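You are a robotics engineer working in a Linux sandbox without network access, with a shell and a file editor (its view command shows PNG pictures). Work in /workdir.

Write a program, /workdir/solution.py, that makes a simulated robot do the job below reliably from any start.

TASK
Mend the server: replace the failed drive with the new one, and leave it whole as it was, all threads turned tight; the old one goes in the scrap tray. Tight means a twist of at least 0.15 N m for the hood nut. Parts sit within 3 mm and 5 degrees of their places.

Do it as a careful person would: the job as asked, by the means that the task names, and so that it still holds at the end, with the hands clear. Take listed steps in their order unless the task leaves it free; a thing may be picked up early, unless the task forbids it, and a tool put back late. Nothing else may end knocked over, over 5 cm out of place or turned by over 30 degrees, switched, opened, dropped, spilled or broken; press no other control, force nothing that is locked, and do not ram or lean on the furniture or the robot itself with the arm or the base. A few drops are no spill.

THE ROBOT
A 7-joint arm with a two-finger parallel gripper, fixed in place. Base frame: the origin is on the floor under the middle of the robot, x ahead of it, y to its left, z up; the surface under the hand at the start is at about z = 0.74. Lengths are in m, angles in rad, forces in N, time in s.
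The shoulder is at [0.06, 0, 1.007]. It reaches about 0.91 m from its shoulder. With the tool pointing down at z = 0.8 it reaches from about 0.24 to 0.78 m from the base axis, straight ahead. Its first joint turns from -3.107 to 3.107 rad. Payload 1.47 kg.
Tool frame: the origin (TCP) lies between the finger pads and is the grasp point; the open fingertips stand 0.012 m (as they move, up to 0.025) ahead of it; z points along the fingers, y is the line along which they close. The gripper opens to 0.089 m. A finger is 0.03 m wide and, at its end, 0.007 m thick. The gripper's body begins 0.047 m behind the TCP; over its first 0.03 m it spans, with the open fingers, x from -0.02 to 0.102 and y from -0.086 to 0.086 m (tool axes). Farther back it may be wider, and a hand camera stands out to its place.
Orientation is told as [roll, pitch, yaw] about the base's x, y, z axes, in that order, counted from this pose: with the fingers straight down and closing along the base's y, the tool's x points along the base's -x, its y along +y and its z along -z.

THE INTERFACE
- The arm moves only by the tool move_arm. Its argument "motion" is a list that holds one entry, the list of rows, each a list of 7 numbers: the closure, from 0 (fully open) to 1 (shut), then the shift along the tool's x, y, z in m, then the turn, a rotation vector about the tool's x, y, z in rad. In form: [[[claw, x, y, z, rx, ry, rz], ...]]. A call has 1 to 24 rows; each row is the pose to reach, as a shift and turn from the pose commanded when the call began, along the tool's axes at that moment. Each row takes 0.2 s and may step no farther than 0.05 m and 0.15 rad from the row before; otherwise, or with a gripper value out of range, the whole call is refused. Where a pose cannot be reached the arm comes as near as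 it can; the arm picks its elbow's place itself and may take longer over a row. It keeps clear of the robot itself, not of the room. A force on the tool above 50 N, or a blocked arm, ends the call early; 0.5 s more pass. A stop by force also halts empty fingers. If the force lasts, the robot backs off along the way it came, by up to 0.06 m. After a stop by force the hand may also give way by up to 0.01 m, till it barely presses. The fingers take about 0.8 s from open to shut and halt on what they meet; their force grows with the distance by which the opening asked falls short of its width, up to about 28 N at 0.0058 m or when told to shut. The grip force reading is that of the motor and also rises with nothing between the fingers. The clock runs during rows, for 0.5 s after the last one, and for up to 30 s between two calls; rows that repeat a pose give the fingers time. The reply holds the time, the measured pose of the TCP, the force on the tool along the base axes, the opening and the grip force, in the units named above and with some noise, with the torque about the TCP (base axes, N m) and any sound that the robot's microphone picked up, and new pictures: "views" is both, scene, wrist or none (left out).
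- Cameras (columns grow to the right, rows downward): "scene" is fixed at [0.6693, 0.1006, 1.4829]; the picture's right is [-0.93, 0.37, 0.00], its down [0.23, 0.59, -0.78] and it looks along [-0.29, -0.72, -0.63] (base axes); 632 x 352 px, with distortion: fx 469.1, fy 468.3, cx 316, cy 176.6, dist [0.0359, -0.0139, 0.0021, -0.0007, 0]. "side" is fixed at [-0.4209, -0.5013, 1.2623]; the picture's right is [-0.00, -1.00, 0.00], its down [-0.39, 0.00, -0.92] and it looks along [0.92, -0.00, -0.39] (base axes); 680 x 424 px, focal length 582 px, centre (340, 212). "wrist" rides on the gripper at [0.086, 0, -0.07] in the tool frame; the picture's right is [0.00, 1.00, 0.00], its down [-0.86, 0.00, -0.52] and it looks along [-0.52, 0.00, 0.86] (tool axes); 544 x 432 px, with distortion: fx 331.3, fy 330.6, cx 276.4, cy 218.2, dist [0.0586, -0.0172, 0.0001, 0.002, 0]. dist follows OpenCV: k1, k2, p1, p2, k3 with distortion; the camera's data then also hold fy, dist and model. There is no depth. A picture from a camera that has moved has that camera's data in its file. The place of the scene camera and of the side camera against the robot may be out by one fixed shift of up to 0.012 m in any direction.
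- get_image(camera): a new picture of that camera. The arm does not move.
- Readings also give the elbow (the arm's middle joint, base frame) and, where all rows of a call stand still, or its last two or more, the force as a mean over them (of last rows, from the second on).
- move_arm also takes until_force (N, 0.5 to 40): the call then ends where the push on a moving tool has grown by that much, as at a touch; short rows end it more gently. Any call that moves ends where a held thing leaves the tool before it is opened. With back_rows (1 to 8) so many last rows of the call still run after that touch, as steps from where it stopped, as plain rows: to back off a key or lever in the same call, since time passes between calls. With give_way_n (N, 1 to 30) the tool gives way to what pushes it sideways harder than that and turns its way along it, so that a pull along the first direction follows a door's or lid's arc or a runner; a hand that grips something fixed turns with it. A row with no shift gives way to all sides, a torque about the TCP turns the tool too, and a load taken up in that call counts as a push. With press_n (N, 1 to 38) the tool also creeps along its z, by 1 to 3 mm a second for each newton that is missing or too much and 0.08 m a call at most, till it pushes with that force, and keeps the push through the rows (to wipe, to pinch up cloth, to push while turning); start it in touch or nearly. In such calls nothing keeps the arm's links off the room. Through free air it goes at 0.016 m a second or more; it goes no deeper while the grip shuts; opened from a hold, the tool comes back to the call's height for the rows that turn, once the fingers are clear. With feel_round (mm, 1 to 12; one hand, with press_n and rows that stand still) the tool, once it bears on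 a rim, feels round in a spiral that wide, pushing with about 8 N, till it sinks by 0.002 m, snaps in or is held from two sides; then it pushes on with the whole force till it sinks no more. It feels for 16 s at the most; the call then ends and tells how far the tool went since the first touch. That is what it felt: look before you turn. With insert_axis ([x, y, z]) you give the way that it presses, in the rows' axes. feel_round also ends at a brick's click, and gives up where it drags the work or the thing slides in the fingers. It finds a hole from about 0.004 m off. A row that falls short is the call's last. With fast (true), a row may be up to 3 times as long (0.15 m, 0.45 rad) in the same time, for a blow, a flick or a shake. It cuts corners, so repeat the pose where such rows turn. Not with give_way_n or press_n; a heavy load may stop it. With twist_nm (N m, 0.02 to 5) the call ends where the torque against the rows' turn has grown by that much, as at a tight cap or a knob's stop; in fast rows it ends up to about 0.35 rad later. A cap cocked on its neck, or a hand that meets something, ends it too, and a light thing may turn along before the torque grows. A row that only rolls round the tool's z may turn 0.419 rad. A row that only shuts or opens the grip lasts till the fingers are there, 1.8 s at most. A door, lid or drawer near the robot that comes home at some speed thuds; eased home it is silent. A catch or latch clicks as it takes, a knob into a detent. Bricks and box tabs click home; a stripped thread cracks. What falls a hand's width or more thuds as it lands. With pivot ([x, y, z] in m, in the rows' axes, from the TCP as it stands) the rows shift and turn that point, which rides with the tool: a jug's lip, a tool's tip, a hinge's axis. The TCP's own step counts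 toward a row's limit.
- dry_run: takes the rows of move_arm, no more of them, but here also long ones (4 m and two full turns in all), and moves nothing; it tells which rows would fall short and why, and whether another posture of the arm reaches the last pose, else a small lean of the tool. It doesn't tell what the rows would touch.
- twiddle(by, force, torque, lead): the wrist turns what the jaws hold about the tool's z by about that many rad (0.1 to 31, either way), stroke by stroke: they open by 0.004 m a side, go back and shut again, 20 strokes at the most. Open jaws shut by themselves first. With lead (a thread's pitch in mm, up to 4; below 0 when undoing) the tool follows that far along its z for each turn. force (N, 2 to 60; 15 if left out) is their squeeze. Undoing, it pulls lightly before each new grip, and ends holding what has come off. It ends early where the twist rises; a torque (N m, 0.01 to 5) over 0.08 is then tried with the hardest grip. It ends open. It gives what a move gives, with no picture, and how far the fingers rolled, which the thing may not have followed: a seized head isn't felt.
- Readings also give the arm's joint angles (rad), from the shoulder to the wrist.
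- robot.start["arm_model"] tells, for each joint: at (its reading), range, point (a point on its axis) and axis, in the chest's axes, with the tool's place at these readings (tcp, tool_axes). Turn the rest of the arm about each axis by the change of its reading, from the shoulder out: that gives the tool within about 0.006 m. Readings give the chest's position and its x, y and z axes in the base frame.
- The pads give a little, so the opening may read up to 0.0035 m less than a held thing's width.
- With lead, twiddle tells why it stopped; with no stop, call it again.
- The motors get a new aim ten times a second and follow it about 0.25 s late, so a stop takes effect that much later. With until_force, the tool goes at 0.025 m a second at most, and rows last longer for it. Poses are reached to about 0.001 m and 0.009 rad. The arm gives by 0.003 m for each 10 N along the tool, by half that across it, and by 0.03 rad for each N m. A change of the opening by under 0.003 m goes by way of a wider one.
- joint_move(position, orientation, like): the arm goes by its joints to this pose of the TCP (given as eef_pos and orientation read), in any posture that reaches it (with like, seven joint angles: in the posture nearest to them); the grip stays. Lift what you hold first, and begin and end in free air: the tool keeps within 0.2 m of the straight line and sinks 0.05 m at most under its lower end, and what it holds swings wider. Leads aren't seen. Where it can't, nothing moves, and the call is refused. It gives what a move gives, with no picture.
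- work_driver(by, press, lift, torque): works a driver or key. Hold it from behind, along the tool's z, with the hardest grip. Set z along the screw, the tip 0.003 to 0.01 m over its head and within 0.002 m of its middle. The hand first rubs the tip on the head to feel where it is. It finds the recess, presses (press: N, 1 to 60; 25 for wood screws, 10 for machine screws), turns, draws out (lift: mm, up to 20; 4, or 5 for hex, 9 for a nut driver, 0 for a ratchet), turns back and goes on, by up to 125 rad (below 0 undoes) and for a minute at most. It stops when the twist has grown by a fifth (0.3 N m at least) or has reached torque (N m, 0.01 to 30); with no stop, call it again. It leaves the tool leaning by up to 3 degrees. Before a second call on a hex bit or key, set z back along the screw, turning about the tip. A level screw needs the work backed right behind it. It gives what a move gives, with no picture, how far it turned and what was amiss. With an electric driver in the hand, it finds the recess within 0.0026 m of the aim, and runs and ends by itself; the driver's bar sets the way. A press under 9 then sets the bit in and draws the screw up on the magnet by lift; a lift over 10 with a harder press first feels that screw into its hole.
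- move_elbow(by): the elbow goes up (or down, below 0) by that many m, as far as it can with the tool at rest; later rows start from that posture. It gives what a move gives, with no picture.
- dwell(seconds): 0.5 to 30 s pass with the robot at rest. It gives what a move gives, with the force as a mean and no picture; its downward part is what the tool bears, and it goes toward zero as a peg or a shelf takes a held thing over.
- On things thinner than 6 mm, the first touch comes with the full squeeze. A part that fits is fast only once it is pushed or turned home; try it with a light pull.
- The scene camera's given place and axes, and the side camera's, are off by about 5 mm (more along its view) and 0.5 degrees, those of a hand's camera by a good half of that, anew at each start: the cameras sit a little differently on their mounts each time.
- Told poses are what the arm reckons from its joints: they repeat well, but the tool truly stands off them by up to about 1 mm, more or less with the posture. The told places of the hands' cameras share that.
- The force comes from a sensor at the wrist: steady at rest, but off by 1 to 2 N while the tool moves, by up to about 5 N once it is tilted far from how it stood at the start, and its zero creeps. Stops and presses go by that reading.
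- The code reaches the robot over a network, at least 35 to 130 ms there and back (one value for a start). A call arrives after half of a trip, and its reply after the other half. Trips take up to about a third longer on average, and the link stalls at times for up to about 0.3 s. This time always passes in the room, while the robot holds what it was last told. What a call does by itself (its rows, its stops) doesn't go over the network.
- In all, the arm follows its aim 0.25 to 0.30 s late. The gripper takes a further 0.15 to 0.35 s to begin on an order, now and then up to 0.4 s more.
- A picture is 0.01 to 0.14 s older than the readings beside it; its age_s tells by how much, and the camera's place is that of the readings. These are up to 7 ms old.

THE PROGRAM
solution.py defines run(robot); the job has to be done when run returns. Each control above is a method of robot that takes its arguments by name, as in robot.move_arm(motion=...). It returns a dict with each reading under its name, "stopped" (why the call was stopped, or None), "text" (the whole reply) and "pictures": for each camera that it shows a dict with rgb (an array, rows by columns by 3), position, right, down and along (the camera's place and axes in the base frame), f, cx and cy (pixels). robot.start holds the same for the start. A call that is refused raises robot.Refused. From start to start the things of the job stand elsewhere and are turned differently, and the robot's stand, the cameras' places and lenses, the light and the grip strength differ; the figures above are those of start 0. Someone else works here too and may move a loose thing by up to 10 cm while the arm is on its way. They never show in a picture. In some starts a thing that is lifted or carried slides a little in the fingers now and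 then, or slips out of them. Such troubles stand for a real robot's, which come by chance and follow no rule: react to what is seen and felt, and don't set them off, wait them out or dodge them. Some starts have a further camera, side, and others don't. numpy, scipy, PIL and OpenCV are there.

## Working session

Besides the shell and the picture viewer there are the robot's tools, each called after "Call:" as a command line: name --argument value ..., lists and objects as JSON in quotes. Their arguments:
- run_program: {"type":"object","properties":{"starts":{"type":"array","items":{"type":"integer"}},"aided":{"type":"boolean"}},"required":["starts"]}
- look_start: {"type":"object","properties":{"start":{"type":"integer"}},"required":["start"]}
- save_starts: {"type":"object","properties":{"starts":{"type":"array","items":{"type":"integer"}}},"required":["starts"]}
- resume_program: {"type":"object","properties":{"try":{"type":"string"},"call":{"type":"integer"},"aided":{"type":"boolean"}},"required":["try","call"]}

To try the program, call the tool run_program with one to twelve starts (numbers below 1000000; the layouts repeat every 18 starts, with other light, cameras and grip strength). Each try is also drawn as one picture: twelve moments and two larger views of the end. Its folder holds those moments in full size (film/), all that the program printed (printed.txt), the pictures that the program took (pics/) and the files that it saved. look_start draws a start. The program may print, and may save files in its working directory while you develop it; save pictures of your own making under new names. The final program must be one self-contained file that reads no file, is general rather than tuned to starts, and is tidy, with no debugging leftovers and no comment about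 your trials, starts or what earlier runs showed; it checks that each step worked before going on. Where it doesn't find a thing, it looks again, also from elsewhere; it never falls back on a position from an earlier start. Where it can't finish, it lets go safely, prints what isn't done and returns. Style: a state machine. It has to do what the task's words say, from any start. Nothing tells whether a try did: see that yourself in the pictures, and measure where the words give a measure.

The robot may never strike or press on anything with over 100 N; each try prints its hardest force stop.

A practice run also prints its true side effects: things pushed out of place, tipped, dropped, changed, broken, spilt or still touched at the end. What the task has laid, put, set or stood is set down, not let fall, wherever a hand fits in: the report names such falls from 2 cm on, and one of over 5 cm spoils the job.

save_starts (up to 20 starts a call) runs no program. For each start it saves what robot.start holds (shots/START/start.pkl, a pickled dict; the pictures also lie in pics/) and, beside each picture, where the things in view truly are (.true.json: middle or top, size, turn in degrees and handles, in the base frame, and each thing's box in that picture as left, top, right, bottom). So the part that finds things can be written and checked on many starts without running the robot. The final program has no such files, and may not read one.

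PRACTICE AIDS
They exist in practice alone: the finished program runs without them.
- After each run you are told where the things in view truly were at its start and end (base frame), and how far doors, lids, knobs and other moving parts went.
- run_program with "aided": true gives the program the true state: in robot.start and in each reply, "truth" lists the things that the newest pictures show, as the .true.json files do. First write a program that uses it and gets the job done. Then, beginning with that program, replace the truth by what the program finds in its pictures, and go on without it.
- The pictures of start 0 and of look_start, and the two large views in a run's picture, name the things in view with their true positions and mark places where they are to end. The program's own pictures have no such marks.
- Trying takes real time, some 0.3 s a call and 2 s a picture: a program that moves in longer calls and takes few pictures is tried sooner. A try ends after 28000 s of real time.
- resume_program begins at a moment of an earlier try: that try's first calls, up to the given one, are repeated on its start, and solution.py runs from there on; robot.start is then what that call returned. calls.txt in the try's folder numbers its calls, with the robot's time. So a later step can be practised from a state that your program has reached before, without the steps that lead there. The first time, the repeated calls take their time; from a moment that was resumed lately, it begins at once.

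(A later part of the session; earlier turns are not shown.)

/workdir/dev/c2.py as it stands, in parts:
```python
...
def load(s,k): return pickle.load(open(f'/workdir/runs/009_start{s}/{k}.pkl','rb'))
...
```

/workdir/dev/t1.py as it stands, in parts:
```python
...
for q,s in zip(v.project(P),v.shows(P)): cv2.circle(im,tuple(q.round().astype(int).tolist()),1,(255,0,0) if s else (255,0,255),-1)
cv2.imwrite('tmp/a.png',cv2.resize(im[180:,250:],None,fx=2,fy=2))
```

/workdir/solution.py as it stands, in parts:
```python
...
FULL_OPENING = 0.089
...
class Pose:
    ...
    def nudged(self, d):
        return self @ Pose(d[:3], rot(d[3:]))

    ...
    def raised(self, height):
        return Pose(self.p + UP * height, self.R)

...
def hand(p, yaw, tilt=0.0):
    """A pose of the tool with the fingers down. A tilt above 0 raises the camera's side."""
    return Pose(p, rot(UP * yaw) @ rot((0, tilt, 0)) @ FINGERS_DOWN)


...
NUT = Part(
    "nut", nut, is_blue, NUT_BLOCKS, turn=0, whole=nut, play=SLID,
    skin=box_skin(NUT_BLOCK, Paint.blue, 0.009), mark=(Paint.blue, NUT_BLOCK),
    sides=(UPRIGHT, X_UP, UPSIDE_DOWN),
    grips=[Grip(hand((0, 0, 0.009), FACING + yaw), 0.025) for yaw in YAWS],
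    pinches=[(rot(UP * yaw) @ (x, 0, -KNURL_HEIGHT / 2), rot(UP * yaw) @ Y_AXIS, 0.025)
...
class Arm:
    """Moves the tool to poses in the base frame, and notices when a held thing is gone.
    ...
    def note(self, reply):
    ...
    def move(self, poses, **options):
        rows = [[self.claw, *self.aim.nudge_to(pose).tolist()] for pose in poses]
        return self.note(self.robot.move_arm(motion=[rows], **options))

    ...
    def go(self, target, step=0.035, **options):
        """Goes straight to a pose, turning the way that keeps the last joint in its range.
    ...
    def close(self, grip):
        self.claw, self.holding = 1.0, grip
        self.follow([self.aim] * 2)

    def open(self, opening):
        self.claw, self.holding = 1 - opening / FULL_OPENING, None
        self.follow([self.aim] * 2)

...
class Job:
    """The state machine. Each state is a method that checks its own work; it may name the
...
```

Call:
run_program --starts '[400,401,402,403,404,405,406,407,408,409,410,411]' --aided false

```text
start 400: the program ran to its end; ended at 851 s after 289 calls; force stops 0; side effects: none; picture: runs/047_start400/film.png
truly, at the start (base frame, m): server hood middle [0.406, -0.406, 0.879], turned -135.0 degrees; drive middle [0.314, -0.554, 0.81], turned -135.0 degrees; hood nut middle [0.363, -0.448, 0.899], turned -135.0 degrees; scrap tray top [0.151, -0.561, 0.752], turned -45.0 degrees; scrap tray middle [0.151, -0.561, 0.762], turned -45.0 degrees; server middle [0.406, -0.406, 0.825], turned -135.0 degrees
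truly, at the end (base frame, m): server hood middle [0.406, -0.406, 0.879], turned -135.0 degrees; drive middle [0.407, -0.404, 0.822], turned -135.0 degrees; hood nut middle [0.363, -0.448, 0.899], turned -149.0 degrees; failed drive middle [0.152, -0.562, 0.76], turned 158.0 degrees; scrap tray top [0.151, -0.561, 0.752], turned -45.0 degrees; server middle [0.406, -0.406, 0.825], turned -135.0 degrees; brown work board middle [0.392, -0.392, 0.761], turned -135.0 degrees; leaflet middle [0.543, -0.684, 0.873], turned -129.0 degrees; scrap tray middle [0.151, -0.561, 0.762], turned -45.0 degrees
Trying to fetch the hood: the hood isn't where it should be
Trying to set it on the stud: the part isn't in the fingers
Trying to fetch the nut: the nut lies awkwardly
Job done.

start 401: the program ran to its end; ended at 752 s after 232 calls; force stops 0; side effects: none; picture: runs/047_start401/film.png
truly, at the start (base frame, m): server hood middle [0.441, -0.512, 0.879], turned -135.0 degrees; drive middle [0.349, -0.66, 0.81], turned -135.0 degrees; hood nut middle [0.399, -0.554, 0.899], turned -135.0 degrees; scrap tray top [0.187, -0.668, 0.752], turned -45.0 degrees; scrap tray middle [0.187, -0.668, 0.762], turned -45.0 degrees
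truly, at the end (base frame, m): server hood middle [0.441, -0.512, 0.879], turned -135.0 degrees; drive middle [0.443, -0.511, 0.822], turned -135.0 degrees; hood nut middle [0.399, -0.554, 0.899], turned -151.0 degrees; failed drive middle [0.188, -0.67, 0.76], turned 140.0 degrees; scrap tray top [0.187, -0.668, 0.752], turned -45.0 degrees; server middle [0.441, -0.512, 0.825], turned -135.0 degrees; brown work board middle [0.427, -0.498, 0.761], turned -135.0 degrees; scrap tray middle [0.187, -0.668, 0.762], turned -45.0 degrees; leaflet middle [0.709, -0.684, 0.873], turned -125.0 degrees
Trying to put the hood aside: the part isn't in the fingers
Trying to put it in the empty bay: the drive has slid in the fingers and needs a new grip
Job done.

start 402: the program ran to its end; ended at 694 s after 203 calls; force stops 0; side effects: none; picture: runs/047_start402/film.png
truly, at the start (base frame, m): server hood middle [0.477, -0.477, 0.879], turned -135.0 degrees; drive middle [0.385, -0.625, 0.81], turned -135.0 degrees; hood nut middle [0.434, -0.519, 0.899], turned -135.0 degrees; scrap tray top [0.222, -0.632, 0.752], turned -45.0 degrees
truly, at the end (base frame, m): server hood middle [0.477, -0.477, 0.879], turned -135.0 degrees; drive middle [0.478, -0.475, 0.822], turned -135.0 degrees; hood nut middle [0.434, -0.519, 0.899], turned -160.0 degrees; failed drive middle [0.222, -0.631, 0.76], turned 162.0 degrees; scrap tray top [0.222, -0.632, 0.752], turned -45.0 degrees; server middle [0.476, -0.477, 0.825], turned -135.0 degrees; brown work board middle [0.462, -0.463, 0.761], turned -135.0 degrees; scrap tray middle [0.222, -0.632, 0.762], turned -45.0 degrees; leaflet middle [0.747, -0.698, 0.873], turned -137.0 degrees
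Job done.

start 403: the program ran to its end; ended at 678 s after 206 calls; force stops 0; side effects: none; picture: runs/047_start403/film.png
truly, at the start (base frame, m): server hood middle [0.441, -0.371, 0.879], turned -135.0 degrees; drive middle [0.349, -0.519, 0.81], turned -135.0 degrees; hood nut middle [0.399, -0.413, 0.899], turned -135.0 degrees; scrap tray top [0.187, -0.526, 0.752], turned -45.0 degrees; server middle [0.441, -0.371, 0.825], turned -135.0 degrees; brown work board middle [0.427, -0.356, 0.761], turned -135.0 degrees
truly, at the end (base frame, m): server hood middle [0.441, -0.371, 0.879], turned -135.0 degrees; drive middle [0.443, -0.369, 0.822], turned -135.0 degrees; hood nut middle [0.399, -0.413, 0.899], turned -159.0 degrees; failed drive middle [0.187, -0.527, 0.76], turned 141.0 degrees; scrap tray top [0.187, -0.526, 0.752], turned -45.0 degrees; server middle [0.441, -0.37, 0.825], turned -135.0 degrees; brown work board middle [0.427, -0.356, 0.761], turned -135.0 degrees; scrap tray middle [0.187, -0.526, 0.762], turned -45.0 degrees; leaflet middle [0.744, -0.539, 0.873], turned -139.0 degrees
Job done.

start 404: the program ran to its end; ended at 719 s after 234 calls; force stops 0; side effects: none; picture: runs/047_start404/film.png
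truly, at the start (base frame, m): server hood middle [0.441, -0.441, 0.879], turned -135.0 degrees; drive middle [0.349, -0.59, 0.81], turned -135.0 degrees; hood nut middle [0.399, -0.484, 0.899], turned -135.0 degrees; scrap tray top [0.318, -0.679, 0.752], turned 136.0 degrees; server middle [0.441, -0.441, 0.825], turned -135.0 degrees; brown work board middle [0.427, -0.427, 0.761], turned -135.0 degrees; scrap tray middle [0.318, -0.679, 0.762], turned 136.0 degrees
truly, at the end (base frame, m): server hood middle [0.441, -0.441, 0.879], turned -135.0 degrees; drive middle [0.442, -0.44, 0.822], turned -135.0 degrees; hood nut middle [0.399, -0.483, 0.899], turned -160.0 degrees; failed drive middle [0.319, -0.68, 0.76], turned 67.0 degrees; scrap tray top [0.318, -0.679, 0.752], turned 136.0 degrees; server middle [0.441, -0.441, 0.825], turned -135.0 degrees; brown work board middle [0.427, -0.427, 0.761], turned -135.0 degrees; scrap tray middle [0.318, -0.679, 0.762], turned 136.0 degrees; leaflet middle [0.709, -0.633, 0.873], turned -126.0 degrees
Trying to put it in the empty bay: the drive has slid in the fingers and needs a new grip
Job done.

start 405: the program ran to its end; ended at 697 s after 203 calls; force stops 0; side effects: none; picture: runs/047_start405/film.png
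truly, at the start (base frame, m): server hood middle [0.477, -0.477, 0.879], turned -135.0 degrees; drive middle [0.385, -0.625, 0.81], turned -135.0 degrees; hood nut middle [0.434, -0.519, 0.899], turned -135.0 degrees; scrap tray top [0.222, -0.632, 0.752], turned -45.0 degrees
truly, at the end (base frame, m): server hood middle [0.476, -0.477, 0.879], turned -135.0 degrees; drive middle [0.478, -0.475, 0.822], turned -135.0 degrees; hood nut middle [0.434, -0.519, 0.899], turned -147.0 degrees; failed drive middle [0.223, -0.634, 0.76], turned 141.0 degrees; scrap tray top [0.222, -0.632, 0.752], turned -45.0 degrees; server middle [0.476, -0.477, 0.825], turned -135.0 degrees; brown work board middle [0.462, -0.463, 0.761], turned -135.0 degrees; scrap tray middle [0.222, -0.632, 0.762], turned -45.0 degrees; leaflet middle [0.758, -0.659, 0.873], turned -137.0 degrees
Job done.

start 406: the program ran to its end; ended at 692 s after 205 calls; force stops 0; side effects: none; picture: runs/047_start406/film.png
truly, at the start (base frame, m): server hood middle [0.477, -0.406, 0.879], turned -135.0 degrees; drive middle [0.385, -0.554, 0.81], turned -135.0 degrees; hood nut middle [0.434, -0.448, 0.899], turned -135.0 degrees; scrap tray top [0.222, -0.561, 0.752], turned -45.0 degrees; scrap tray middle [0.222, -0.561, 0.762], turned -45.0 degrees; server middle [0.477, -0.406, 0.825], turned -135.0 degrees
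truly, at the end (base frame, m): server hood middle [0.477, -0.406, 0.879], turned -135.0 degrees; drive middle [0.478, -0.405, 0.822], turned -135.0 degrees; hood nut middle [0.434, -0.448, 0.899], turned -160.0 degrees; failed drive middle [0.222, -0.563, 0.76], turned 140.0 degrees; scrap tray top [0.222, -0.561, 0.752], turned -45.0 degrees; server middle [0.476, -0.406, 0.825], turned -135.0 degrees; brown work board middle [0.462, -0.392, 0.761], turned -135.0 degrees; scrap tray middle [0.222, -0.561, 0.762], turned -45.0 degrees; leaflet middle [0.652, -0.716, 0.873], turned -136.0 degrees
Job done.

start 407: the program ran to its end; ended at 745 s after 226 calls; force stops 0; side effects: none; picture: runs/047_start407/film.png
truly, at the start (base frame, m): server hood middle [0.512, -0.441, 0.879], turned -135.0 degrees; drive middle [0.42, -0.59, 0.81], turned -135.0 degrees; hood nut middle [0.469, -0.484, 0.899], turned -135.0 degrees; scrap tray top [0.257, -0.597, 0.752], turned -45.0 degrees; server middle [0.512, -0.441, 0.825], turned -135.0 degrees; brown work board middle [0.498, -0.427, 0.761], turned -135.0 degrees
truly, at the end (base frame, m): server hood middle [0.512, -0.441, 0.879], turned -135.0 degrees; drive middle [0.513, -0.44, 0.822], turned -135.0 degrees; hood nut middle [0.469, -0.483, 0.899], turned -159.0 degrees; failed drive middle [0.262, -0.602, 0.76], turned 140.0 degrees; scrap tray top [0.257, -0.597, 0.752], turned -45.0 degrees; server middle [0.512, -0.441, 0.825], turned -135.0 degrees; brown work board middle [0.498, -0.427, 0.761], turned -135.0 degrees; scrap tray middle [0.257, -0.597, 0.762], turned -45.0 degrees; leaflet middle [0.704, -0.715, 0.873], turned -135.0 degrees
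Trying to fetch the new drive: the part isn't in the fingers
Job done.

start 408: the program ran to its end; ended at 793 s after 250 calls; force stops 0; side effects: none; picture: runs/047_start408/film.png
truly, at the start (base frame, m): server hood middle [0.406, -0.477, 0.879], turned -135.0 degrees; drive middle [0.314, -0.625, 0.81], turned -135.0 degrees; hood nut middle [0.363, -0.519, 0.899], turned -135.0 degrees; scrap tray top [0.151, -0.632, 0.752], turned -45.0 degrees; server middle [0.406, -0.477, 0.825], turned -135.0 degrees; scrap tray middle [0.151, -0.632, 0.762], turned -45.0 degrees; brown work board middle [0.392, -0.462, 0.761], turned -135.0 degrees
truly, at the end (base frame, m): server hood middle [0.406, -0.477, 0.879], turned -135.0 degrees; drive middle [0.407, -0.475, 0.822], turned -135.0 degrees; hood nut middle [0.363, -0.519, 0.899], turned -150.0 degrees; failed drive middle [0.152, -0.632, 0.76], turned 158.0 degrees; scrap tray top [0.151, -0.632, 0.752], turned -45.0 degrees; server middle [0.406, -0.476, 0.825], turned -135.0 degrees; brown work board middle [0.392, -0.462, 0.761], turned -135.0 degrees; scrap tray middle [0.151, -0.632, 0.762], turned -45.0 degrees; leaflet middle [0.654, -0.631, 0.873], turned -132.0 degrees
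Trying to fetch the hood: the part isn't in the fingers
Trying to fetch the hood: the hood isn't where it should be
Job done.

start 409: the program ran to its end; ended at 691 s after 205 calls; force stops 0; side effects: none; picture: runs/047_start409/film.png
truly, at the start (base frame, m): server hood middle [0.477, -0.406, 0.879], turned -135.0 degrees; drive middle [0.385, -0.554, 0.81], turned -135.0 degrees; hood nut middle [0.434, -0.448, 0.899], turned -135.0 degrees; scrap tray top [0.222, -0.561, 0.752], turned -45.0 degrees; server middle [0.477, -0.406, 0.825], turned -135.0 degrees; brown work board middle [0.462, -0.392, 0.761], turned -135.0 degrees
truly, at the end (base frame, m): server hood middle [0.477, -0.406, 0.879], turned -135.0 degrees; drive middle [0.478, -0.404, 0.822], turned -135.0 degrees; hood nut middle [0.434, -0.448, 0.899], turned -165.0 degrees; failed drive middle [0.223, -0.561, 0.76], turned 162.0 degrees; scrap tray top [0.222, -0.561, 0.752], turned -45.0 degrees; server middle [0.477, -0.406, 0.825], turned -135.0 degrees; brown work board middle [0.462, -0.392, 0.761], turned -135.0 degrees; scrap tray middle [0.222, -0.561, 0.762], turned -45.0 degrees; leaflet middle [0.754, -0.571, 0.873], turned -131.0 degrees
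Job done.

start 410: the program ran to its end; ended at 689 s after 209 calls; force stops 0; side effects: none; picture: runs/047_start410/film.png
truly, at the start (base frame, m): server hood middle [0.406, -0.406, 0.879], turned -135.0 degrees; drive middle [0.314, -0.554, 0.81], turned -135.0 degrees; hood nut middle [0.363, -0.448, 0.899], turned -135.0 degrees; scrap tray top [0.151, -0.561, 0.752], turned -45.0 degrees; server middle [0.406, -0.406, 0.825], turned -135.0 degrees; brown work board middle [0.392, -0.392, 0.761], turned -135.0 degrees
truly, at the end (base frame, m): server hood middle [0.406, -0.406, 0.879], turned -135.0 degrees; drive middle [0.407, -0.405, 0.822], turned -135.0 degrees; hood nut middle [0.363, -0.448, 0.899], turned -158.0 degrees; failed drive middle [0.153, -0.563, 0.76], turned 149.0 degrees; scrap tray top [0.151, -0.562, 0.752], turned -45.0 degrees; server middle [0.406, -0.406, 0.825], turned -135.0 degrees; brown work board middle [0.392, -0.392, 0.761], turned -135.0 degrees; leaflet middle [0.595, -0.641, 0.873], turned -141.0 degrees; scrap tray middle [0.151, -0.562, 0.762], turned -45.0 degrees
Job done.

start 411: the program ran to its end; ended at 734 s after 231 calls; force stops 0; side effects: none; picture: runs/047_start411/film.png
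truly, at the start (base frame, m): server hood middle [0.477, -0.406, 0.879], turned -135.0 degrees; drive middle [0.385, -0.554, 0.81], turned -135.0 degrees; hood nut middle [0.434, -0.448, 0.899], turned -135.0 degrees; scrap tray top [0.222, -0.561, 0.752], turned -45.0 degrees; server middle [0.477, -0.406, 0.825], turned -135.0 degrees; brown work board middle [0.462, -0.392, 0.761], turned -135.0 degrees
truly, at the end (base frame, m): server hood middle [0.477, -0.406, 0.879], turned -135.0 degrees; drive middle [0.478, -0.405, 0.822], turned -135.0 degrees; hood nut middle [0.434, -0.448, 0.899], turned -159.0 degrees; failed drive middle [0.223, -0.563, 0.76], turned 141.0 degrees; scrap tray top [0.222, -0.561, 0.752], turned -45.0 degrees; server middle [0.476, -0.406, 0.825], turned -135.0 degrees; brown work board middle [0.462, -0.392, 0.761], turned -135.0 degrees; scrap tray middle [0.222, -0.561, 0.762], turned -45.0 degrees; leaflet middle [0.648, -0.688, 0.873], turned -138.0 degrees
Trying to lift the hood off: the part isn't in the fingers
Job done.
```

View /workdir/runs/047_start400/film.png

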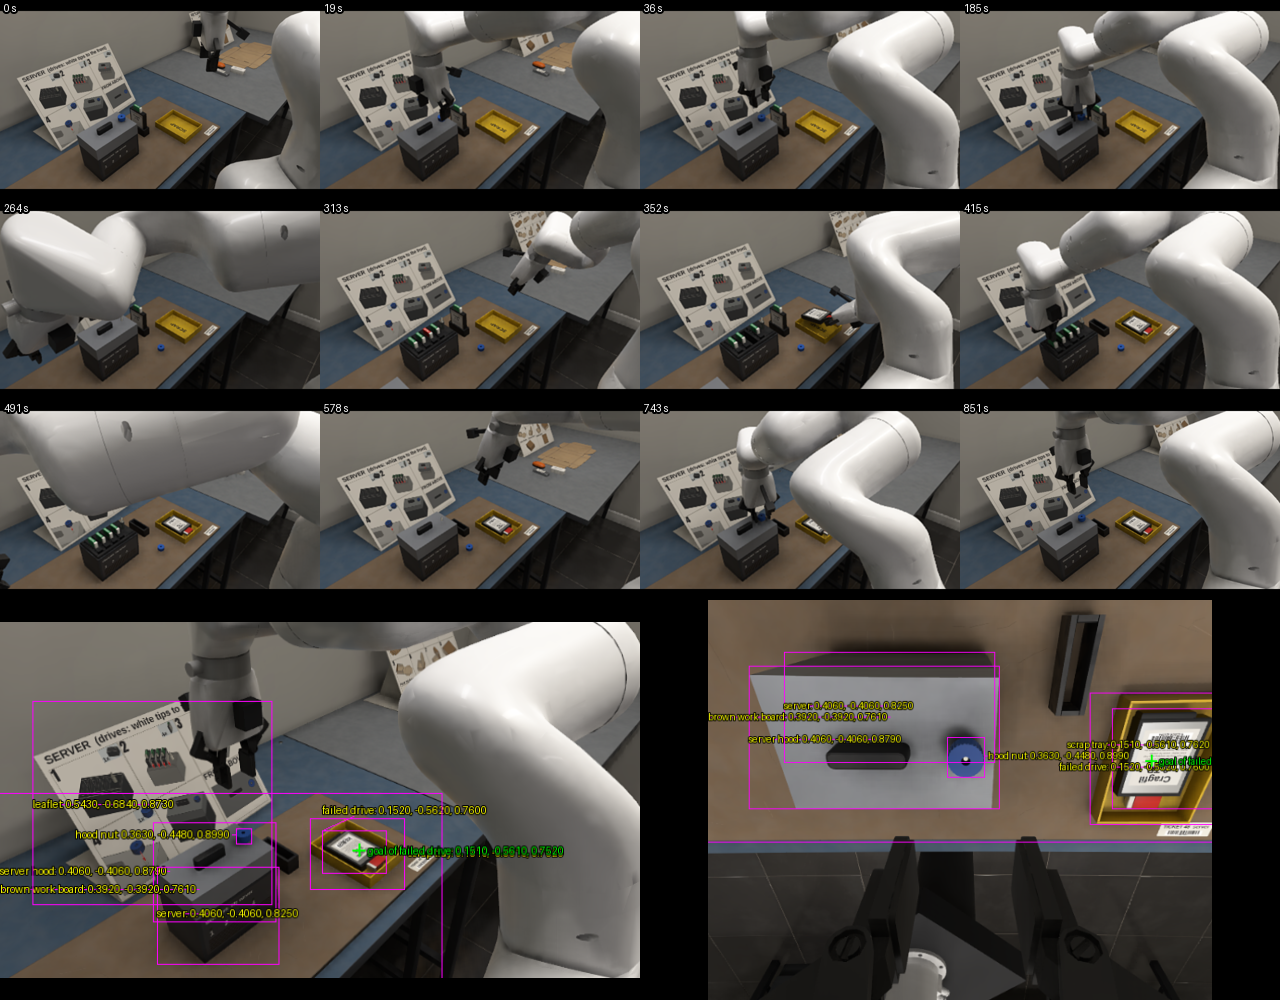

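```bash
cd /workdir; ls runs/047_start400 runs/047_start400/film; tail -12 runs/047_start400/calls.txt | cut -c1-400; cat runs/047_start400/printed.txt
```

```text
runs/047_start400:
calls.txt
film
film.png
pics
printed.txt
solution.py

runs/047_start400/film:
00_0s.png
01_19s.png
02_36s.png
03_185s.png
04_264s.png
05_313s.png
06_352s.png
07_415s.png
08_491s.png
09_578s.png
10_743s.png
11_851s.png
278 743.8 s move_arm
279 805.5 s twiddle
280 806.5 s move_arm
281 831.7 s twiddle
282 835.9 s move_arm
283 837.5 s move_arm
284 844.8 s move_arm
285 846.4 s move_arm
286 847.6 s move_arm
287 849.2 s move_arm
288 849.3 s get_image
289 850.7 s move_arm
Trying to fetch the hood: the hood isn't where it should be
Trying to set it on the stud: the part isn't in the fingers
Trying to fetch the nut: the nut lies awkwardly
Job done.
```

```bash
cd /workdir; python - <<'E'
import glob,cv2,numpy as np
ims=[]
for s in range(400,412):
    f=cv2.imread(f'runs/047_start{s}/film.png'); h,w=f.shape[:2]
    im=cv2.resize(f[600:,700:1215],(400,310)); cv2.putText(im,str(s),(5,25),0,0.8,(255,255,255),2); ims.append(im)
cv2.imwrite('tmp/a.png',np.vstack([np.hstack(ims[i:i+4]) for i in range(0,12,4)]))
E
tail -3 runs/047_start405/calls.txt; cat tmp/exp_res.py | head -40; cat src/z_debug.py | head -60
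```

```text
201 694.8 s move_arm
202 694.9 s get_image
203 696.5 s move_arm
CASES=[([0.1724, -0.552, 1.0645], [405.1, -476.6, 889.8, 0.0, 0.0, -135.1], None), ([0.2664, -0.4876, 0.8963], [441.2, -511.9, 889.9, 0.0, 0.0, -135.1], ('new drive', [-48.8, -1.5, -28.2, 179.7, -52.9, -179.6], 0.076)), ([0.5797, -0.1992, 0.9252], [475.8, -405.9, 889.7, 0.0, 0.0, -134.8], ('hood', [12.1, -10.0, 27.8, 145.1, 0.1, -90.0], 0.056))]

def _unvec(v): return Pose(np.array(v[:3])/1000, Rotation.from_euler('xyz',v[3:],degrees=True).as_matrix())
def run(robot):
    p,S,h=min(CASES,key=lambda c:np.linalg.norm(np.array(c[0])-robot.start['eef_pos']))
    job=Job.__new__(Job); job.robot=_Rec(robot); job.arm=Arm(job.robot); job.server=_unvec(S); job.places={}; job.lost=set(); job.part=None; _JOB.append(job)
    job.arm.claw=1-job.arm.opening/FULL_OPENING
    if h:
        job.part={'hood':HOOD,'new drive':NEW_DRIVE}[h[0]]; job.held=_unvec(h[1]); job.grip=job.arm.holding=Grip(job.held.inverse(),h[2]); job.arm.claw=1.0
    job.arm.cramped=True
    try: job.fly_over(job.server@hand((0.1,-0.1,0.1),FACING))
    except Exception as e: print('ERR',repr(e))
    print(job.arm.joints, job.arm.opening)


# ================= debug appendix (not in the final program)
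import warnings as _w; _w.simplefilter('ignore')
import pickle as _pk, sys as _sys, traceback as _tb
_LOG = open('log.txt', 'w'); _REC = []
def _log(*a): print(*a, file=_LOG, flush=True)
def _vec(P): return np.round(np.r_[P.p * 1000, np.degrees(Rotation.from_matrix(P.R).as_euler('xyz'))], 1).tolist()
class _Rec:
    def __init__(s, r): s._r = r; s.start = r.start; s.Refused = r.Refused; s.n = 0; _REC.append(('start', {}, _strip(r.start)))
    def __getattr__(s, name):
        def call(**kw):
            res = getattr(s._r, name)(**kw); s.n += 1
            _REC.append((name, kw, _strip(res)))
            ex = [l for l in res['text'].split('\n') if l.startswith(('heard', 'stopped', 'fingers', 'strokes', 'felt', 'feel', 'short', 'row')) or 'short' in l or 'touch' in l]
            opts = {k: v for k, v in kw.items() if k not in ('motion', 'position', 'orientation', 'like', 'insert_axis')}
            if name == 'get_image': _log(s.n, 'PIC', res.get('eef_pos'))
            else: _log(s.n, name[:4], len(kw.get('motion', [[]])[0]), opts or '', res['t'], res['eef_pos'], res['orientation'], 'F', res.get('mean force', res['force']), 'w', res['opening'], 'J', np.round(res['joint angles'], 1)[[0, 1, 2, 6]].tolist(), '; '.join(ex)[:260].replace('the force on the tool changed by as much as was asked; the commanded pose now lies on the row\'s line, as far along as the tool got', 'FORCE'))
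            return res
        return call
def _strip(res):
    res = dict(res); res['pictures'] = {k: {a: b for a, b in v.items() if a != 'rgb'} for k, v in (res.get('pictures') or {}).items()}
    return res
def _wrap_states():
    for n in list(STEPS) + list(DETOUR) + ['withdraw']:
        def w(f, n=n):
            def g(self):
                _log('==', n)
                try: return f(self)
                except Setback as e:
                    _log('!! SETBACK', n, e); raise
            return g
        setattr(Job, n, w(getattr(Job, n)))
_wrap_states()
_rec0 = recognise; _fit0 = fit; _FITS = []; _JOB = []
def fit(*a, **k):
    r = _fit0(*a, **k); _FITS.append(r); return r
def recognise(views, thing, *a, **k):
    _FITS.clear(); P = _rec0(views, thing, *a, **k); S = _JOB[0].server
    q = [f[1] for f in _FITS if f[0] is P]
    other = max([0] + [f[1] for f in _FITS if P is None or np.linalg.norm(f[0].p - P.p) > 0.002 or (thing.turn and np.linalg.norm(f[0].nudge_to(P)[3:]) > 0.1)])
    _log('   see', thing.name, 'NONE' if P is None else '%.2f %s' % (q[0], _vec(S.inverse() @ P if S else P)), 'other %.2f' % other)
    return P
_held0 = Job.see_held
def _held(self, *a):
    _FITS.clear(); P = _held0(self, *a)
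    _log('   held', self.part.name, '%.2f' % max(f[1] for f in _FITS), _vec(self.server.inverse() @ P), 'slip', _vec(self.grip.tool @ self.held)); return P
Job.see_held = _held
_lift0 = Job.lift
def _lift(self, step):
    _log('   take', self.part.name, _vec(self.server.inverse() @ self.places[self.part]), 'w', self.grip.width, 'off', _vec(self.grip.tool @ self.held)); _lift0(self, step)
Job.lift = _lift
_TN = {'nut': ('hood nut', -0.009), 'hood': ('server hood', -0.01), 'failed drive': ('failed drive', -0.062), 'new drive': ('drive', -0.062)}
def _tilt(P): return round(math.degrees(math.acos(np.clip(P.R[2, 2], -1, 1))))
_rest0 = resting_pose
def resting_pose(views, paints, part, mark, *a):
    _FITS.clear(); P = _rest0(views, paints, part, mark, *a); S = _JOB[0].server; n, z = _TN[part.name]
    T = [t for x in _REC[-4:] for t in x[2].get('truth', []) if t['name'] == n]; c = mark if P is None else P((0, 0, z))
    T = sorted(T, key=lambda t: np.linalg.norm(t['centre'] - c))[:1]
    _log('   FOUND', part.name, 'NONE %.2f' % max([0] + [f[1] for f in _FITS]) if P is None else '%.2f tilt %d yaw %d' % ([f[1] for f in _FITS if f[0] is P][0], _tilt(P), math.degrees(wrap(P.yaw - S.yaw))), np.round(S.inverse()(c) * 1000).astype(int).tolist(),
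```

View /workdir/tmp/a.png

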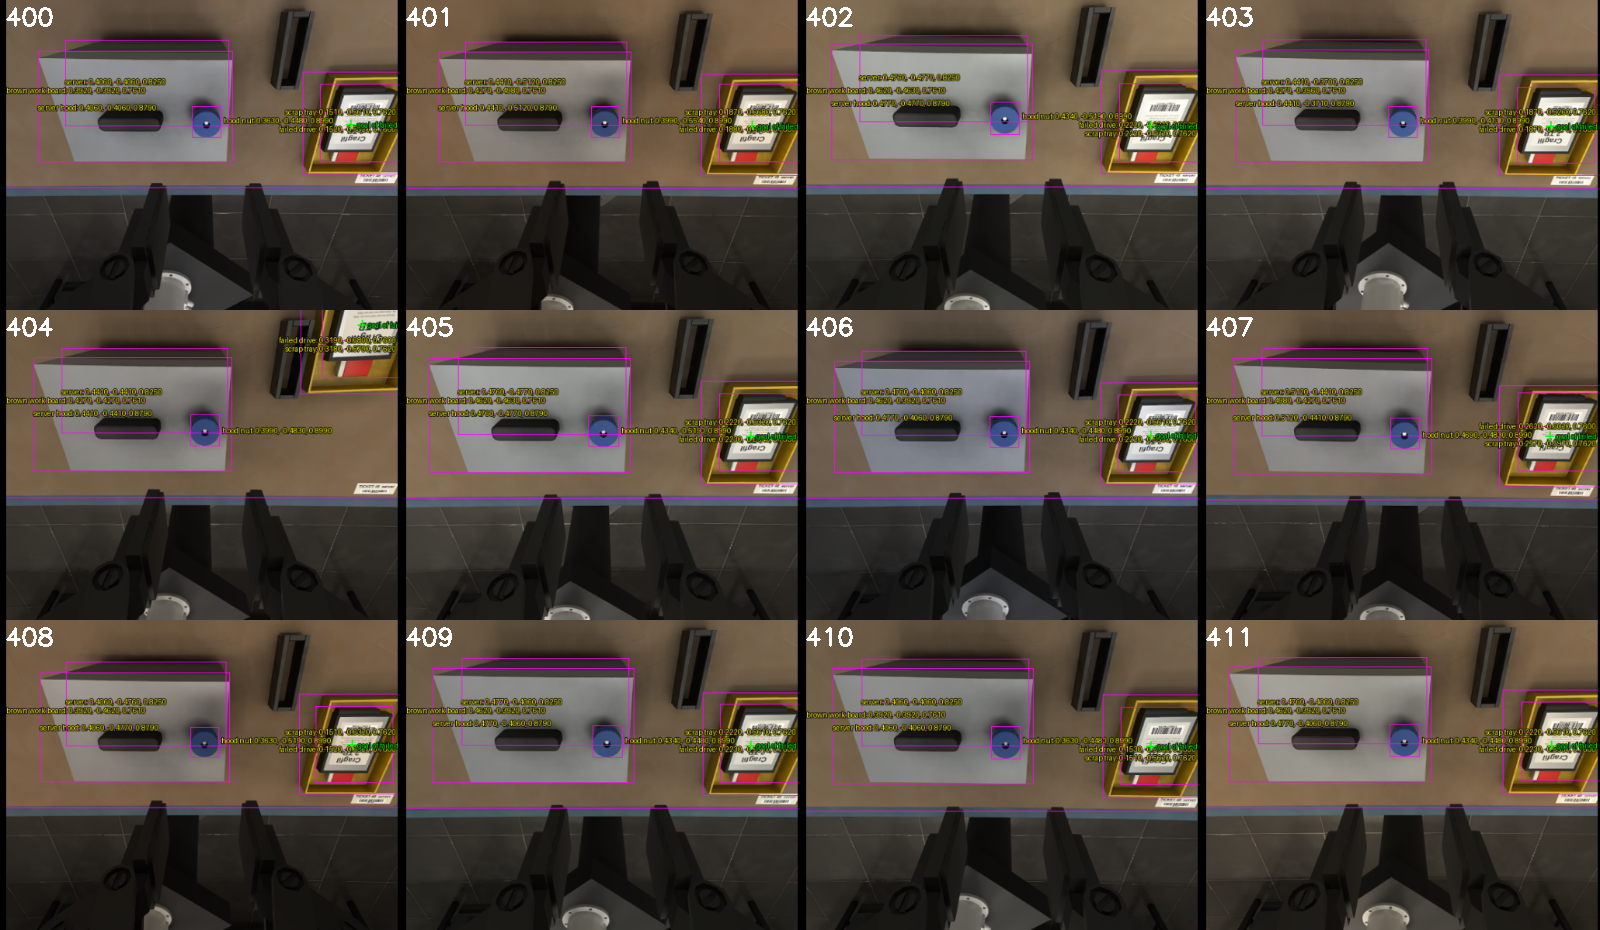

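```bash
cd /workdir; cat > tmp/exp_probe.py <<'E'

def run(robot):
    job=Job(robot) if 'wrist' in robot.start['pictures'] else None
    arm=Arm(robot); arm.claw=1-arm.opening/FULL_OPENING
    def nut():
        r=robot.get_image(camera='wrist')
        return [t for t in r['truth'] if t['name']=='hood nut'][0]
    t=nut(); c=np.array(t['centre']); yaw=arm.pose.yaw
    tool=hand(c+(0,0,0.009+0.009+0.002),yaw)
    arm.go(tool.raised(0.03)); arm.go(tool,0.005); arm.close(NUT.grips[0])
    key=[k for k in t if 'turn' in k or 'yaw' in k][0]
    m0=robot.dwell(seconds=1)['moment'][2]; out=[]
    for k in range(14):
        arm.move([arm.aim.nudged((0,0,0,0,0,0.012))]*2)
        m=robot.dwell(seconds=0.5)['moment'][2]-m0
        out.append((round(m,2),nut()[key]))
        if abs(m)>0.27: break
    print('start',t[key],out)
    arm.open(0.04); arm.go(tool.raised(0.08))
E
cat tmp/final_v8.py tmp/exp_probe.py > solution.py; for s in 400 401 405 408; do tail -1 runs/047_start$s/calls.txt; done
```

```text
289 850.7 s move_arm
232 751.7 s move_arm
203 696.5 s move_arm
250 792.9 s move_arm
```

Call:
resume_program --try "047_start405" --call 203 --aided true

```text
start 405: the program ran to its end; ended at 739 s after 49 calls; force stops 0; side effects: none; picture: runs/048_start405/film.png
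truly, at the start (base frame, m): server hood middle [0.477, -0.477, 0.879], turned -135.0 degrees; drive middle [0.385, -0.625, 0.81], turned -135.0 degrees; hood nut middle [0.434, -0.519, 0.899], turned -135.0 degrees; scrap tray top [0.222, -0.632, 0.752], turned -45.0 degrees
truly, at the end (base frame, m): server hood middle [0.476, -0.477, 0.879], turned -135.0 degrees; drive middle [0.478, -0.475, 0.822], turned -135.0 degrees; hood nut middle [0.434, -0.519, 0.899], turned -155.0 degrees; failed drive middle [0.223, -0.634, 0.76], turned 141.0 degrees; scrap tray top [0.222, -0.632, 0.752], turned -45.0 degrees; server middle [0.476, -0.477, 0.825], turned -135.0 degrees; brown work board middle [0.462, -0.463, 0.761], turned -135.0 degrees; scrap tray middle [0.222, -0.632, 0.762], turned -45.0 degrees; leaflet middle [0.758, -0.659, 0.873], turned -137.0 degrees
start -147.0 [(0.07, -147.0), (0.14, -148.0), (0.06, -149.0), (0.16, -149.0), (0.17, -150.0), (0.14, -150.0), (0.1, -151.0), (0.06, -152.0), (0.21, -152.0), (0.09, -153.0), (0.19, -153.0), (0.11, -154.0), (0.12, -155.0), (0.12, -155.0)]
```

```bash
cd /workdir; grep -l "twist_nm" runs/*/log.txt 2>/dev/null | tail -3; for r in 039_start77 043_start90; do grep -n -A12 "== run_nut_down" runs/$r/log.txt | cut -c1-420 | tail -12; done; python - <<'E'
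import sys; sys.path.insert(0,'dev')
print(open('dev/lib.py').read())
E
```

```text
runs/043_start96/log.txt
runs/044_start90/log.txt
runs/044_start95/log.txt
import pickle,glob,re,sys,time
exec(open('/workdir/src/a_vision.py').read()+open('/workdir/src/b_job.py').read())
def unvec(v): return Pose(np.array(v[:3])/1000, Rotation.from_euler('xyz',v[3:],degrees=True).as_matrix())
def vec(P): return np.round(np.r_[P.p*1000,np.degrees(Rotation.from_matrix(P.R).as_euler('xyz'))],1).tolist()
class Run:
    def __init__(s,name):
        s.name=name; s.d='/workdir/runs/'+(name.replace('s','_start') if 'start' not in name else name)
        s.R=pickle.load(open(s.d+'/rec.pkl','rb')); s.log=open(s.d+'/log.txt').read()
        m=re.findall(r'mount (\[.*?\]) server (\[.*?\])',s.log)[-1]; s.server=unvec(eval(m[1]))
        p=s.R[0][2]['pictures']['wrist']; s.told=s.tool(0).inverse()@Pose(p['position'],camera_axes(p)); s.mount=s.told@unvec(eval(m[0]))
        s.files=sorted(glob.glob(s.d+'/pics/*_wrist.png'))
    def tool(s,n):
        while 'eef_pos' not in s.R[n][2] or s.R[n][2]['eef_pos'] is None: n-=1
        r=s.R[n][2]; s.opening=r['opening']; return Pose(r['eef_pos'],Rotation.from_euler('xyz',r['orientation']).as_matrix()@FINGERS_DOWN)
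    def view(s,n):
        k=sum('wrist' in x[2]['pictures'] for x in s.R[:n]); p=dict(s.R[n][2]['pictures']['wrist']); p['rgb']=cv2.imread(s.files[k])[...,::-1]
        t=Pose(s.tool(n).p,camera_axes(p)@s.told.R.T); return View(p,t@s.mount,t,s.opening)
    def pics(s,n,count): return [i for i in range(n,len(s.R)) if s.R[i][0]=='get_image'][:count]
    def truth(s,n,name): return [t for t in s.R[n][2].get('truth',[]) if t['name']==name]
    def seen(s,name):
        return s.server@unvec(eval(re.findall(r'see %s \d.\d\d (\[.*?\])'%name,s.log)[0]))
def image(v): return np.ascontiguousarray((255*(v.rgb/255)**0.75).astype(np.uint8)[...,::-1])
def crop(v,centre,pts=(),half=60,scale=3,col=(0,0,255)):
    c=v.project(np.array([centre]))[0]; M=np.array([[scale,0,scale*(half-c[0])],[0,scale,scale*(half-c[1])]])
    im=cv2.warpAffine(image(v),M,(round(2*half*scale),)*2,flags=cv2.INTER_CUBIC)
    if len(pts):
        for q in v.project(np.array(pts))@M[:,:2].T+M[:,2]: cv2.circle(im,tuple(np.round(q*8).astype(int).tolist()),6,col,-1,cv2.LINE_AA,3)
    return im
def sheet(ims,cols,out='/workdir/tmp/a.png'):
    ims=[cv2.resize(i,ims[0].shape[1::-1]) for i in ims]
    while len(ims)%cols: ims.append(0*ims[0])
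    cv2.imwrite(out,np.vstack([np.hstack(ims[i:i+cols]) for i in range(0,len(ims),cols)]))
```

```bash
cd /workdir; cat > tmp/t3.py <<'E'
import pickle,glob,numpy as np
for f in sorted(glob.glob('runs/03[0-9]*/rec.pkl')+glob.glob('runs/04*/rec.pkl')):
    R=pickle.load(open(f,'rb'))
    for i,(n,kw,r) in enumerate(R):
        if kw.get('twist_nm'):
            p=R[i-1][2]; tw=[x[2] for x in R[i-4:i] if x[0]=='twiddle']
            nut=[t for x in R[i:] for t in x[2].get('truth',[]) if t['name']=='hood nut']
            key=[k for k in nut[0] if 'turn' in k][0] if nut else None
            print(f[5:17],'turned %.1f'%np.degrees(r['orientation'][2]-p['orientation'][2]),'m before',p['moment'][2],'after',r['moment'][2],'dt %.1f'%(r['t']-p['t']),'gf',r['gripper_force'],nut[-1][key] if nut else '', (r['stopped'] or '')[:30])
E
python tmp/t3.py | tail -70; python - <<'E'
import pickle
R=pickle.load(open('/workdir/runs/043_start96/rec.pkl','rb'))
for n,kw,r in R[-12:]:
    if n=='twiddle' or kw.get('twist_nm'): print(r['text'],'\n')
E
```

```text
031_start216 turned -10.1 m before 0.03 after -0.23 dt 3.1 gf 27.9  stopped in row 9: the torque g
031_start217 turned -11.5 m before -0.06 after -0.22 dt 4.5 gf 27.7  stopped in row 9: the torque g
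031_start218 turned -10.9 m before 0.03 after -0.23 dt 4.9 gf 28.2  stopped in row 10: the torque 
031_start219 turned -9.5 m before -0.03 after -0.14 dt 3.5 gf 27.9  stopped in row 8: the torque g
031_start220 turned -9.6 m before -0.12 after 0.06 dt 3.4 gf 27.9  stopped in row 8: the torque g
031_start221 turned -11.2 m before -0.03 after -0.22 dt 2.9 gf 27.5  stopped in row 9: the torque g
031_start222 turned -9.6 m before -0.04 after -0.13 dt 3.9 gf 28.2  stopped in row 8: the torque g
031_start223 turned -13.8 m before -0.06 after -0.25 dt 4.8 gf 27.9  stopped in row 12: the torque 
t: 709.2
eef_pos: [0.4339, -0.5189, 0.9187]
orientation: [0.008, -0.002, -0.808]
force: [-0.1, 0.2, -0.6]
mean force: [-0.12, 0.02, -0.57]
moment: [-0.03, 0.0, 0.01]
opening: 0.0381
gripper_force: 0.0
joint angles: [-0.476, 0.756, -0.738, 1.276, 0.51, 1.295, 2.738]
elbow: [0.248, -0.136, 1.1941]
chest position: [0.0, 0.0, 1.007]
chest axes: [[1.0, 0.0, 0.0], [0.0, 1.0, 0.0], [0.0, 0.0, 1.0]]
fingers rolled: 15.882
strokes: 6 

t: 744.7
eef_pos: [0.434, -0.5186, 0.9198]
orientation: [0.0, 0.005, 1.786]
force: [-0.2, 0.0, -0.5]
mean force: [-0.23, 0.12, -0.51]
moment: [-0.01, -0.01, 0.01]
opening: 0.0388
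gripper_force: 0.1
joint angles: [-0.737, 0.648, -0.307, 1.297, 0.192, 1.222, 0.305]
elbow: [0.2101, -0.1571, 1.2108]
chest position: [0.0, 0.0, 1.007]
chest axes: [[1.0, 0.0, 0.0], [0.0, 1.0, 0.0], [0.0, 0.0, 1.0]]
fingers rolled: 3.386
strokes: 4
stopped: the twist at the wrist rose to the torque asked for 

t: 751.9
eef_pos: [0.4343, -0.519, 0.9191]
orientation: [0.002, 0.002, 2.18]
force: [0.2, 0.5, -0.4]
moment: [-0.17, 0.13, -0.11]
opening: 0.0245
gripper_force: 27.5
joint angles: [-0.782, 0.644, -0.241, 1.293, 0.15, 1.22, -0.066]
elbow: [0.205, -0.161, 1.2109]
joints allow a turn about the tool's z of: [3.316, -3.142]
chest position: [0.0, 0.0, 1.007]
chest axes: [[1.0, 0.0, 0.0], [0.0, 1.0, 0.0], [0.0, 0.0, 1.0]]
stopped in row 8: the torque grew by the amount asked; the commanded pose is now the measured one 
Traceback (most recent call last):
  File "/workdir/tmp/t3.py", line 8, in <module>
    key=[k for k in nut[0] if 'turn' in k][0] if nut else None
        ~~~~~~~~~~~~~~~~~~~~~~~~~~~~~~~~~~^^^
IndexError: list index out of range
```

```bash
cd /workdir; sed -i "s/key=\[k for k in nut\[0\] if 'turn' in k\]\[0\] if nut else None/key='yaw'/; s/nut\[-1\]\[key\]/nut[-1].get(key)/" tmp/t3.py; python - <<'E'
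import pickle
R=pickle.load(open('/workdir/runs/043_start96/rec.pkl','rb'))
print(R[-2][2]['truth'][:3])
E
python tmp/t3.py > tmp/o1.txt; wc -l tmp/o1.txt; tail -32 tmp/o1.txt | cut -c1-100; ls runs | cut -c1-3 | uniq -c | tr '\n' ' '; grep -n -i "torque\|twist" tmp/exp_*.py | cut -c1-160 | head
```

```text
[{'name': 'server hood', 'centre': [0.477, -0.477, 0.879], 'size': [0.164, 0.104, 0.062], 'yaw': -135.0, 'tilt': 0, 'foot_top_z': [0.848, 0.91]}, {'name': 'drive', 'centre': [0.478, -0.475, 0.822], 'size': [0.017, 0.076, 0.124], 'yaw': -135.0, 'tilt': 0, 'foot_top_z': [0.76, 0.884]}, {'name': 'hood nut', 'centre': [0.434, -0.519, 0.899], 'size': [0.025, 0.025, 0.018], 'yaw': -160.0, 'tilt': 0, 'foot_top_z': [0.89, 0.908]}]
27 tmp/o1.txt
031_start216 turned -10.1 m before 0.03 after -0.23 dt 3.1 gf 27.9  stopped in row 9: the torque g
031_start217 turned -11.5 m before -0.06 after -0.22 dt 4.5 gf 27.7  stopped in row 9: the torque g
031_start218 turned -10.9 m before 0.03 after -0.23 dt 4.9 gf 28.2  stopped in row 10: the torque 
031_start219 turned -9.5 m before -0.03 after -0.14 dt 3.5 gf 27.9  stopped in row 8: the torque g
031_start220 turned -9.6 m before -0.12 after 0.06 dt 3.4 gf 27.9  stopped in row 8: the torque g
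031_start221 turned -11.2 m before -0.03 after -0.22 dt 2.9 gf 27.5  stopped in row 9: the torque g
031_start222 turned -9.6 m before -0.04 after -0.13 dt 3.9 gf 28.2  stopped in row 8: the torque g
031_start223 turned -13.8 m before -0.06 after -0.25 dt 4.8 gf 27.9  stopped in row 12: the torque 
034_start50/ turned -2.9 m before -0.01 after -0.05 dt 1.6 gf 26.1 96.0 stopped in row 3: the torque
034_start52/ turned -12.3 m before 0.01 after 0.0 dt 4.7 gf 28.1 -162.0 stopped in row 10: the torqu
036_start68/ turned -17.7 m before 0.03 after -0.08 dt 4.9 gf 28.0 -166.0 stopped in row 14: the tor
036_start69/ turned -5.0 m before 0.08 after -0.06 dt 2.3 gf 28.2 -126.0 stopped in row 5: the torqu
036_start70/ turned -25.7 m before 0.12 after -0.12 dt 6.3 gf 28.0 126.0 stopped in row 19: the torq
036_start72/ turned -12.5 m before -0.01 after -0.18 dt 4.5 gf 27.6 -13.0 stopped in row 10: the tor
036_start74/ turned -26.2 m before 0.04 after -0.12 dt 5.7 gf 25.7 3.0 stopped in row 20: the torque
036_start75/ turned -7.3 m before -0.02 after -0.04 dt 3.2 gf 28.1 117.0 stopped in row 7: the torqu
036_start76/ turned -5.6 m before 0.04 after -0.16 dt 2.4 gf 27.4 -115.0 stopped in row 6: the torqu
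043_start85/ turned -10.6 m before 0.02 after -0.16 dt 4.4 gf 27.9 -101.0 stopped in row 10: the tor
043_start86/ turned -1.4 m before 0.08 after -0.03 dt 1.1 gf 27.8 -86.0 stopped in row 3: the torque
043_start89/ turned -10.0 m before 0.03 after 0.04 dt 3.5 gf 27.9 -159.0 stopped in row 8: the torqu
043_start91/ turned -9.6 m before 0.01 after -0.1 dt 4.0 gf 28.0 -160.0 stopped in row 8: the torque
043_start92/ turned -1.8 m before 0.02 after -0.14 dt 1.2 gf 25.8 -173.0 stopped in row 3: the torqu
043_start93/ turned -15.8 m before 0.05 after -0.2 dt 5.5 gf 27.0 -105.0 stopped in row 13: the torq
043_start95/ turned -30.4 m before 0.05 after -0.13 dt 8.1 gf 26.6 -120.0 stopped in row 22: the tor
043_start96/ turned -10.4 m before 0.0 after -0.11 dt 4.1 gf 27.5 -160.0 stopped in row 8: the torqu
044_start90/ turned -3.9 m before -0.02 after -0.1 dt 1.9 gf 28.4 149.0 stopped in row 4: the torque
044_start95/ turned -9.5 m before 0.02 after -0.2 dt 3.8 gf 27.5 50.0 stopped in row 9: the torque g
      1 002       1 003       1 004       1 005       1 006       1 007       1 008      12 009       1 010       3 011       2 012      12 013       2 014       4 015      12 016       4 017       4 018       1 019       8 020       6 021       4 022      12 023       1 024       1 025       1 026       1 027       1 028       1 029       1 030       8 031       1 032       8 033       2 034       9 035      10 036       8 037      12 038       4 039       4 040       8 041       8 042      10 043       2 044       1 045       1 046      12 047       1 048 
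```

```bash
cd /workdir; cat > tmp/exp_probe.py <<'E'

def run(robot):
    arm=Arm(robot); arm.claw=1-arm.opening/FULL_OPENING
    def nut():
        r=robot.get_image(camera='wrist')
        return [t for t in r['truth'] if t['name']=='hood nut'][0]
    def mom(n=8): return np.array([robot.dwell(seconds=0.5)['moment'][2] for _ in range(n)])
    t=nut(); c=np.array(t['centre']); yaw=arm.pose.yaw
    tool=hand(c+(0,0,0.009+0.009+0.002),yaw)
    arm.go(tool.raised(0.03)); arm.go(tool,0.005)
    m=mom(16); m0=m.mean(); print('free %.3f sd %.3f'%(m0,m.std()),t['yaw'])
    arm.close(NUT.grips[0]); print('shut %.3f'%(mom().mean()-m0))
    for way,n,d in ((-1,4,0.12),(1,20,0.06)):
      for k in range(n):
        r=robot.move_arm(motion=[[[1,0,0,0,0,0,way*d*j/3] for j in (1,2,3)]])
        m=np.r_[r['moment'][2],mom(7)]-m0
        print('hand %.1f nut %.0f  m %.3f (first half %.2f, second %.2f)'%(math.degrees(r['orientation'][2]),nut()['yaw'],m.mean(),m[:4].mean(),m[4:].mean()),r.get('heard',''),r['stopped'] or '')
        if abs(m.mean())>0.6: break
    arm.note(r); arm.open(0.04); arm.go(arm.aim.raised(0.08))
E
cat tmp/final_v8.py tmp/exp_probe.py > solution.py
```

```text
(no output)
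```

Call:
resume_program --try "047_start405" --call 203 --aided true

```text
start 405: the program ran to its end; ended at 954 s after 246 calls; force stops 0; side effects: none; picture: runs/049_start405/film.png
truly, at the start (base frame, m): server hood middle [0.477, -0.477, 0.879], turned -135.0 degrees; drive middle [0.385, -0.625, 0.81], turned -135.0 degrees; hood nut middle [0.434, -0.519, 0.899], turned -135.0 degrees; scrap tray top [0.222, -0.632, 0.752], turned -45.0 degrees
truly, at the end (base frame, m): server hood middle [0.477, -0.477, 0.879], turned -135.0 degrees; hood nut middle [0.434, -0.519, 0.899], turned -161.0 degrees; failed drive middle [0.223, -0.634, 0.76], turned 141.0 degrees; scrap tray top [0.222, -0.632, 0.752], turned -45.0 degrees; server middle [0.476, -0.477, 0.825], turned -135.0 degrees; brown work board middle [0.462, -0.463, 0.761], turned -135.0 degrees; scrap tray middle [0.222, -0.632, 0.762], turned -45.0 degrees; leaflet middle [0.758, -0.659, 0.873], turned -137.0 degrees
free 0.004 sd 0.005 -147.0
shut 0.068
hand 141.7 nut -141  m 0.012 (first half -0.03, second 0.05)  
hand 148.8 nut -135  m 0.010 (first half -0.01, second 0.03)  
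hand 156.0 nut -128  m -0.006 (first half -0.02, second 0.00)  
hand 162.7 nut -121  m -0.005 (first half -0.02, second 0.01)  
hand 159.7 nut -124  m 0.043 (first half 0.05, second 0.04)  
hand 156.2 nut -128  m 0.052 (first half 0.06, second 0.04)  
hand 152.7 nut -131  m 0.048 (first half 0.06, second 0.04)  
hand 149.3 nut -134  m 0.056 (first half 0.07, second 0.04)  
hand 146.1 nut -138  m 0.061 (first half 0.07, second 0.05)  
hand 142.5 nut -141  m 0.085 (first half 0.10, second 0.07)  
hand 139.2 nut -144  m 0.076 (first half 0.11, second 0.04)  
hand 135.6 nut -148  m 0.103 (first half 0.11, second 0.10)  
hand 132.2 nut -151  m 0.116 (first half 0.17, second 0.06)  
hand 129.0 nut -154  m 0.138 (first half 0.21, second 0.07)  
hand 125.6 nut -157  m 0.136 (first half 0.22, second 0.06)  
hand 122.3 nut -159  m 0.168 (first half 0.26, second 0.07)  
hand 118.8 nut -160  m 0.167 (first half 0.20, second 0.13)  
hand 115.1 nut -161  m 0.134 (first half 0.15, second 0.12)  
hand 111.8 nut -161  m 0.098 (first half 0.17, second 0.03)  
hand 108.2 nut -161  m 0.074 (first half 0.15, second -0.00)  
hand 104.6 nut -161  m 0.027 (first half 0.08, second -0.02)  
hand 101.3 nut -161  m 0.014 (first half 0.06, second -0.03)  
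hand 97.7 nut -161  m 0.015 (first half 0.02, second 0.01)  
hand 94.6 nut -161  m 0.080 (first half 0.12, second 0.04)
```

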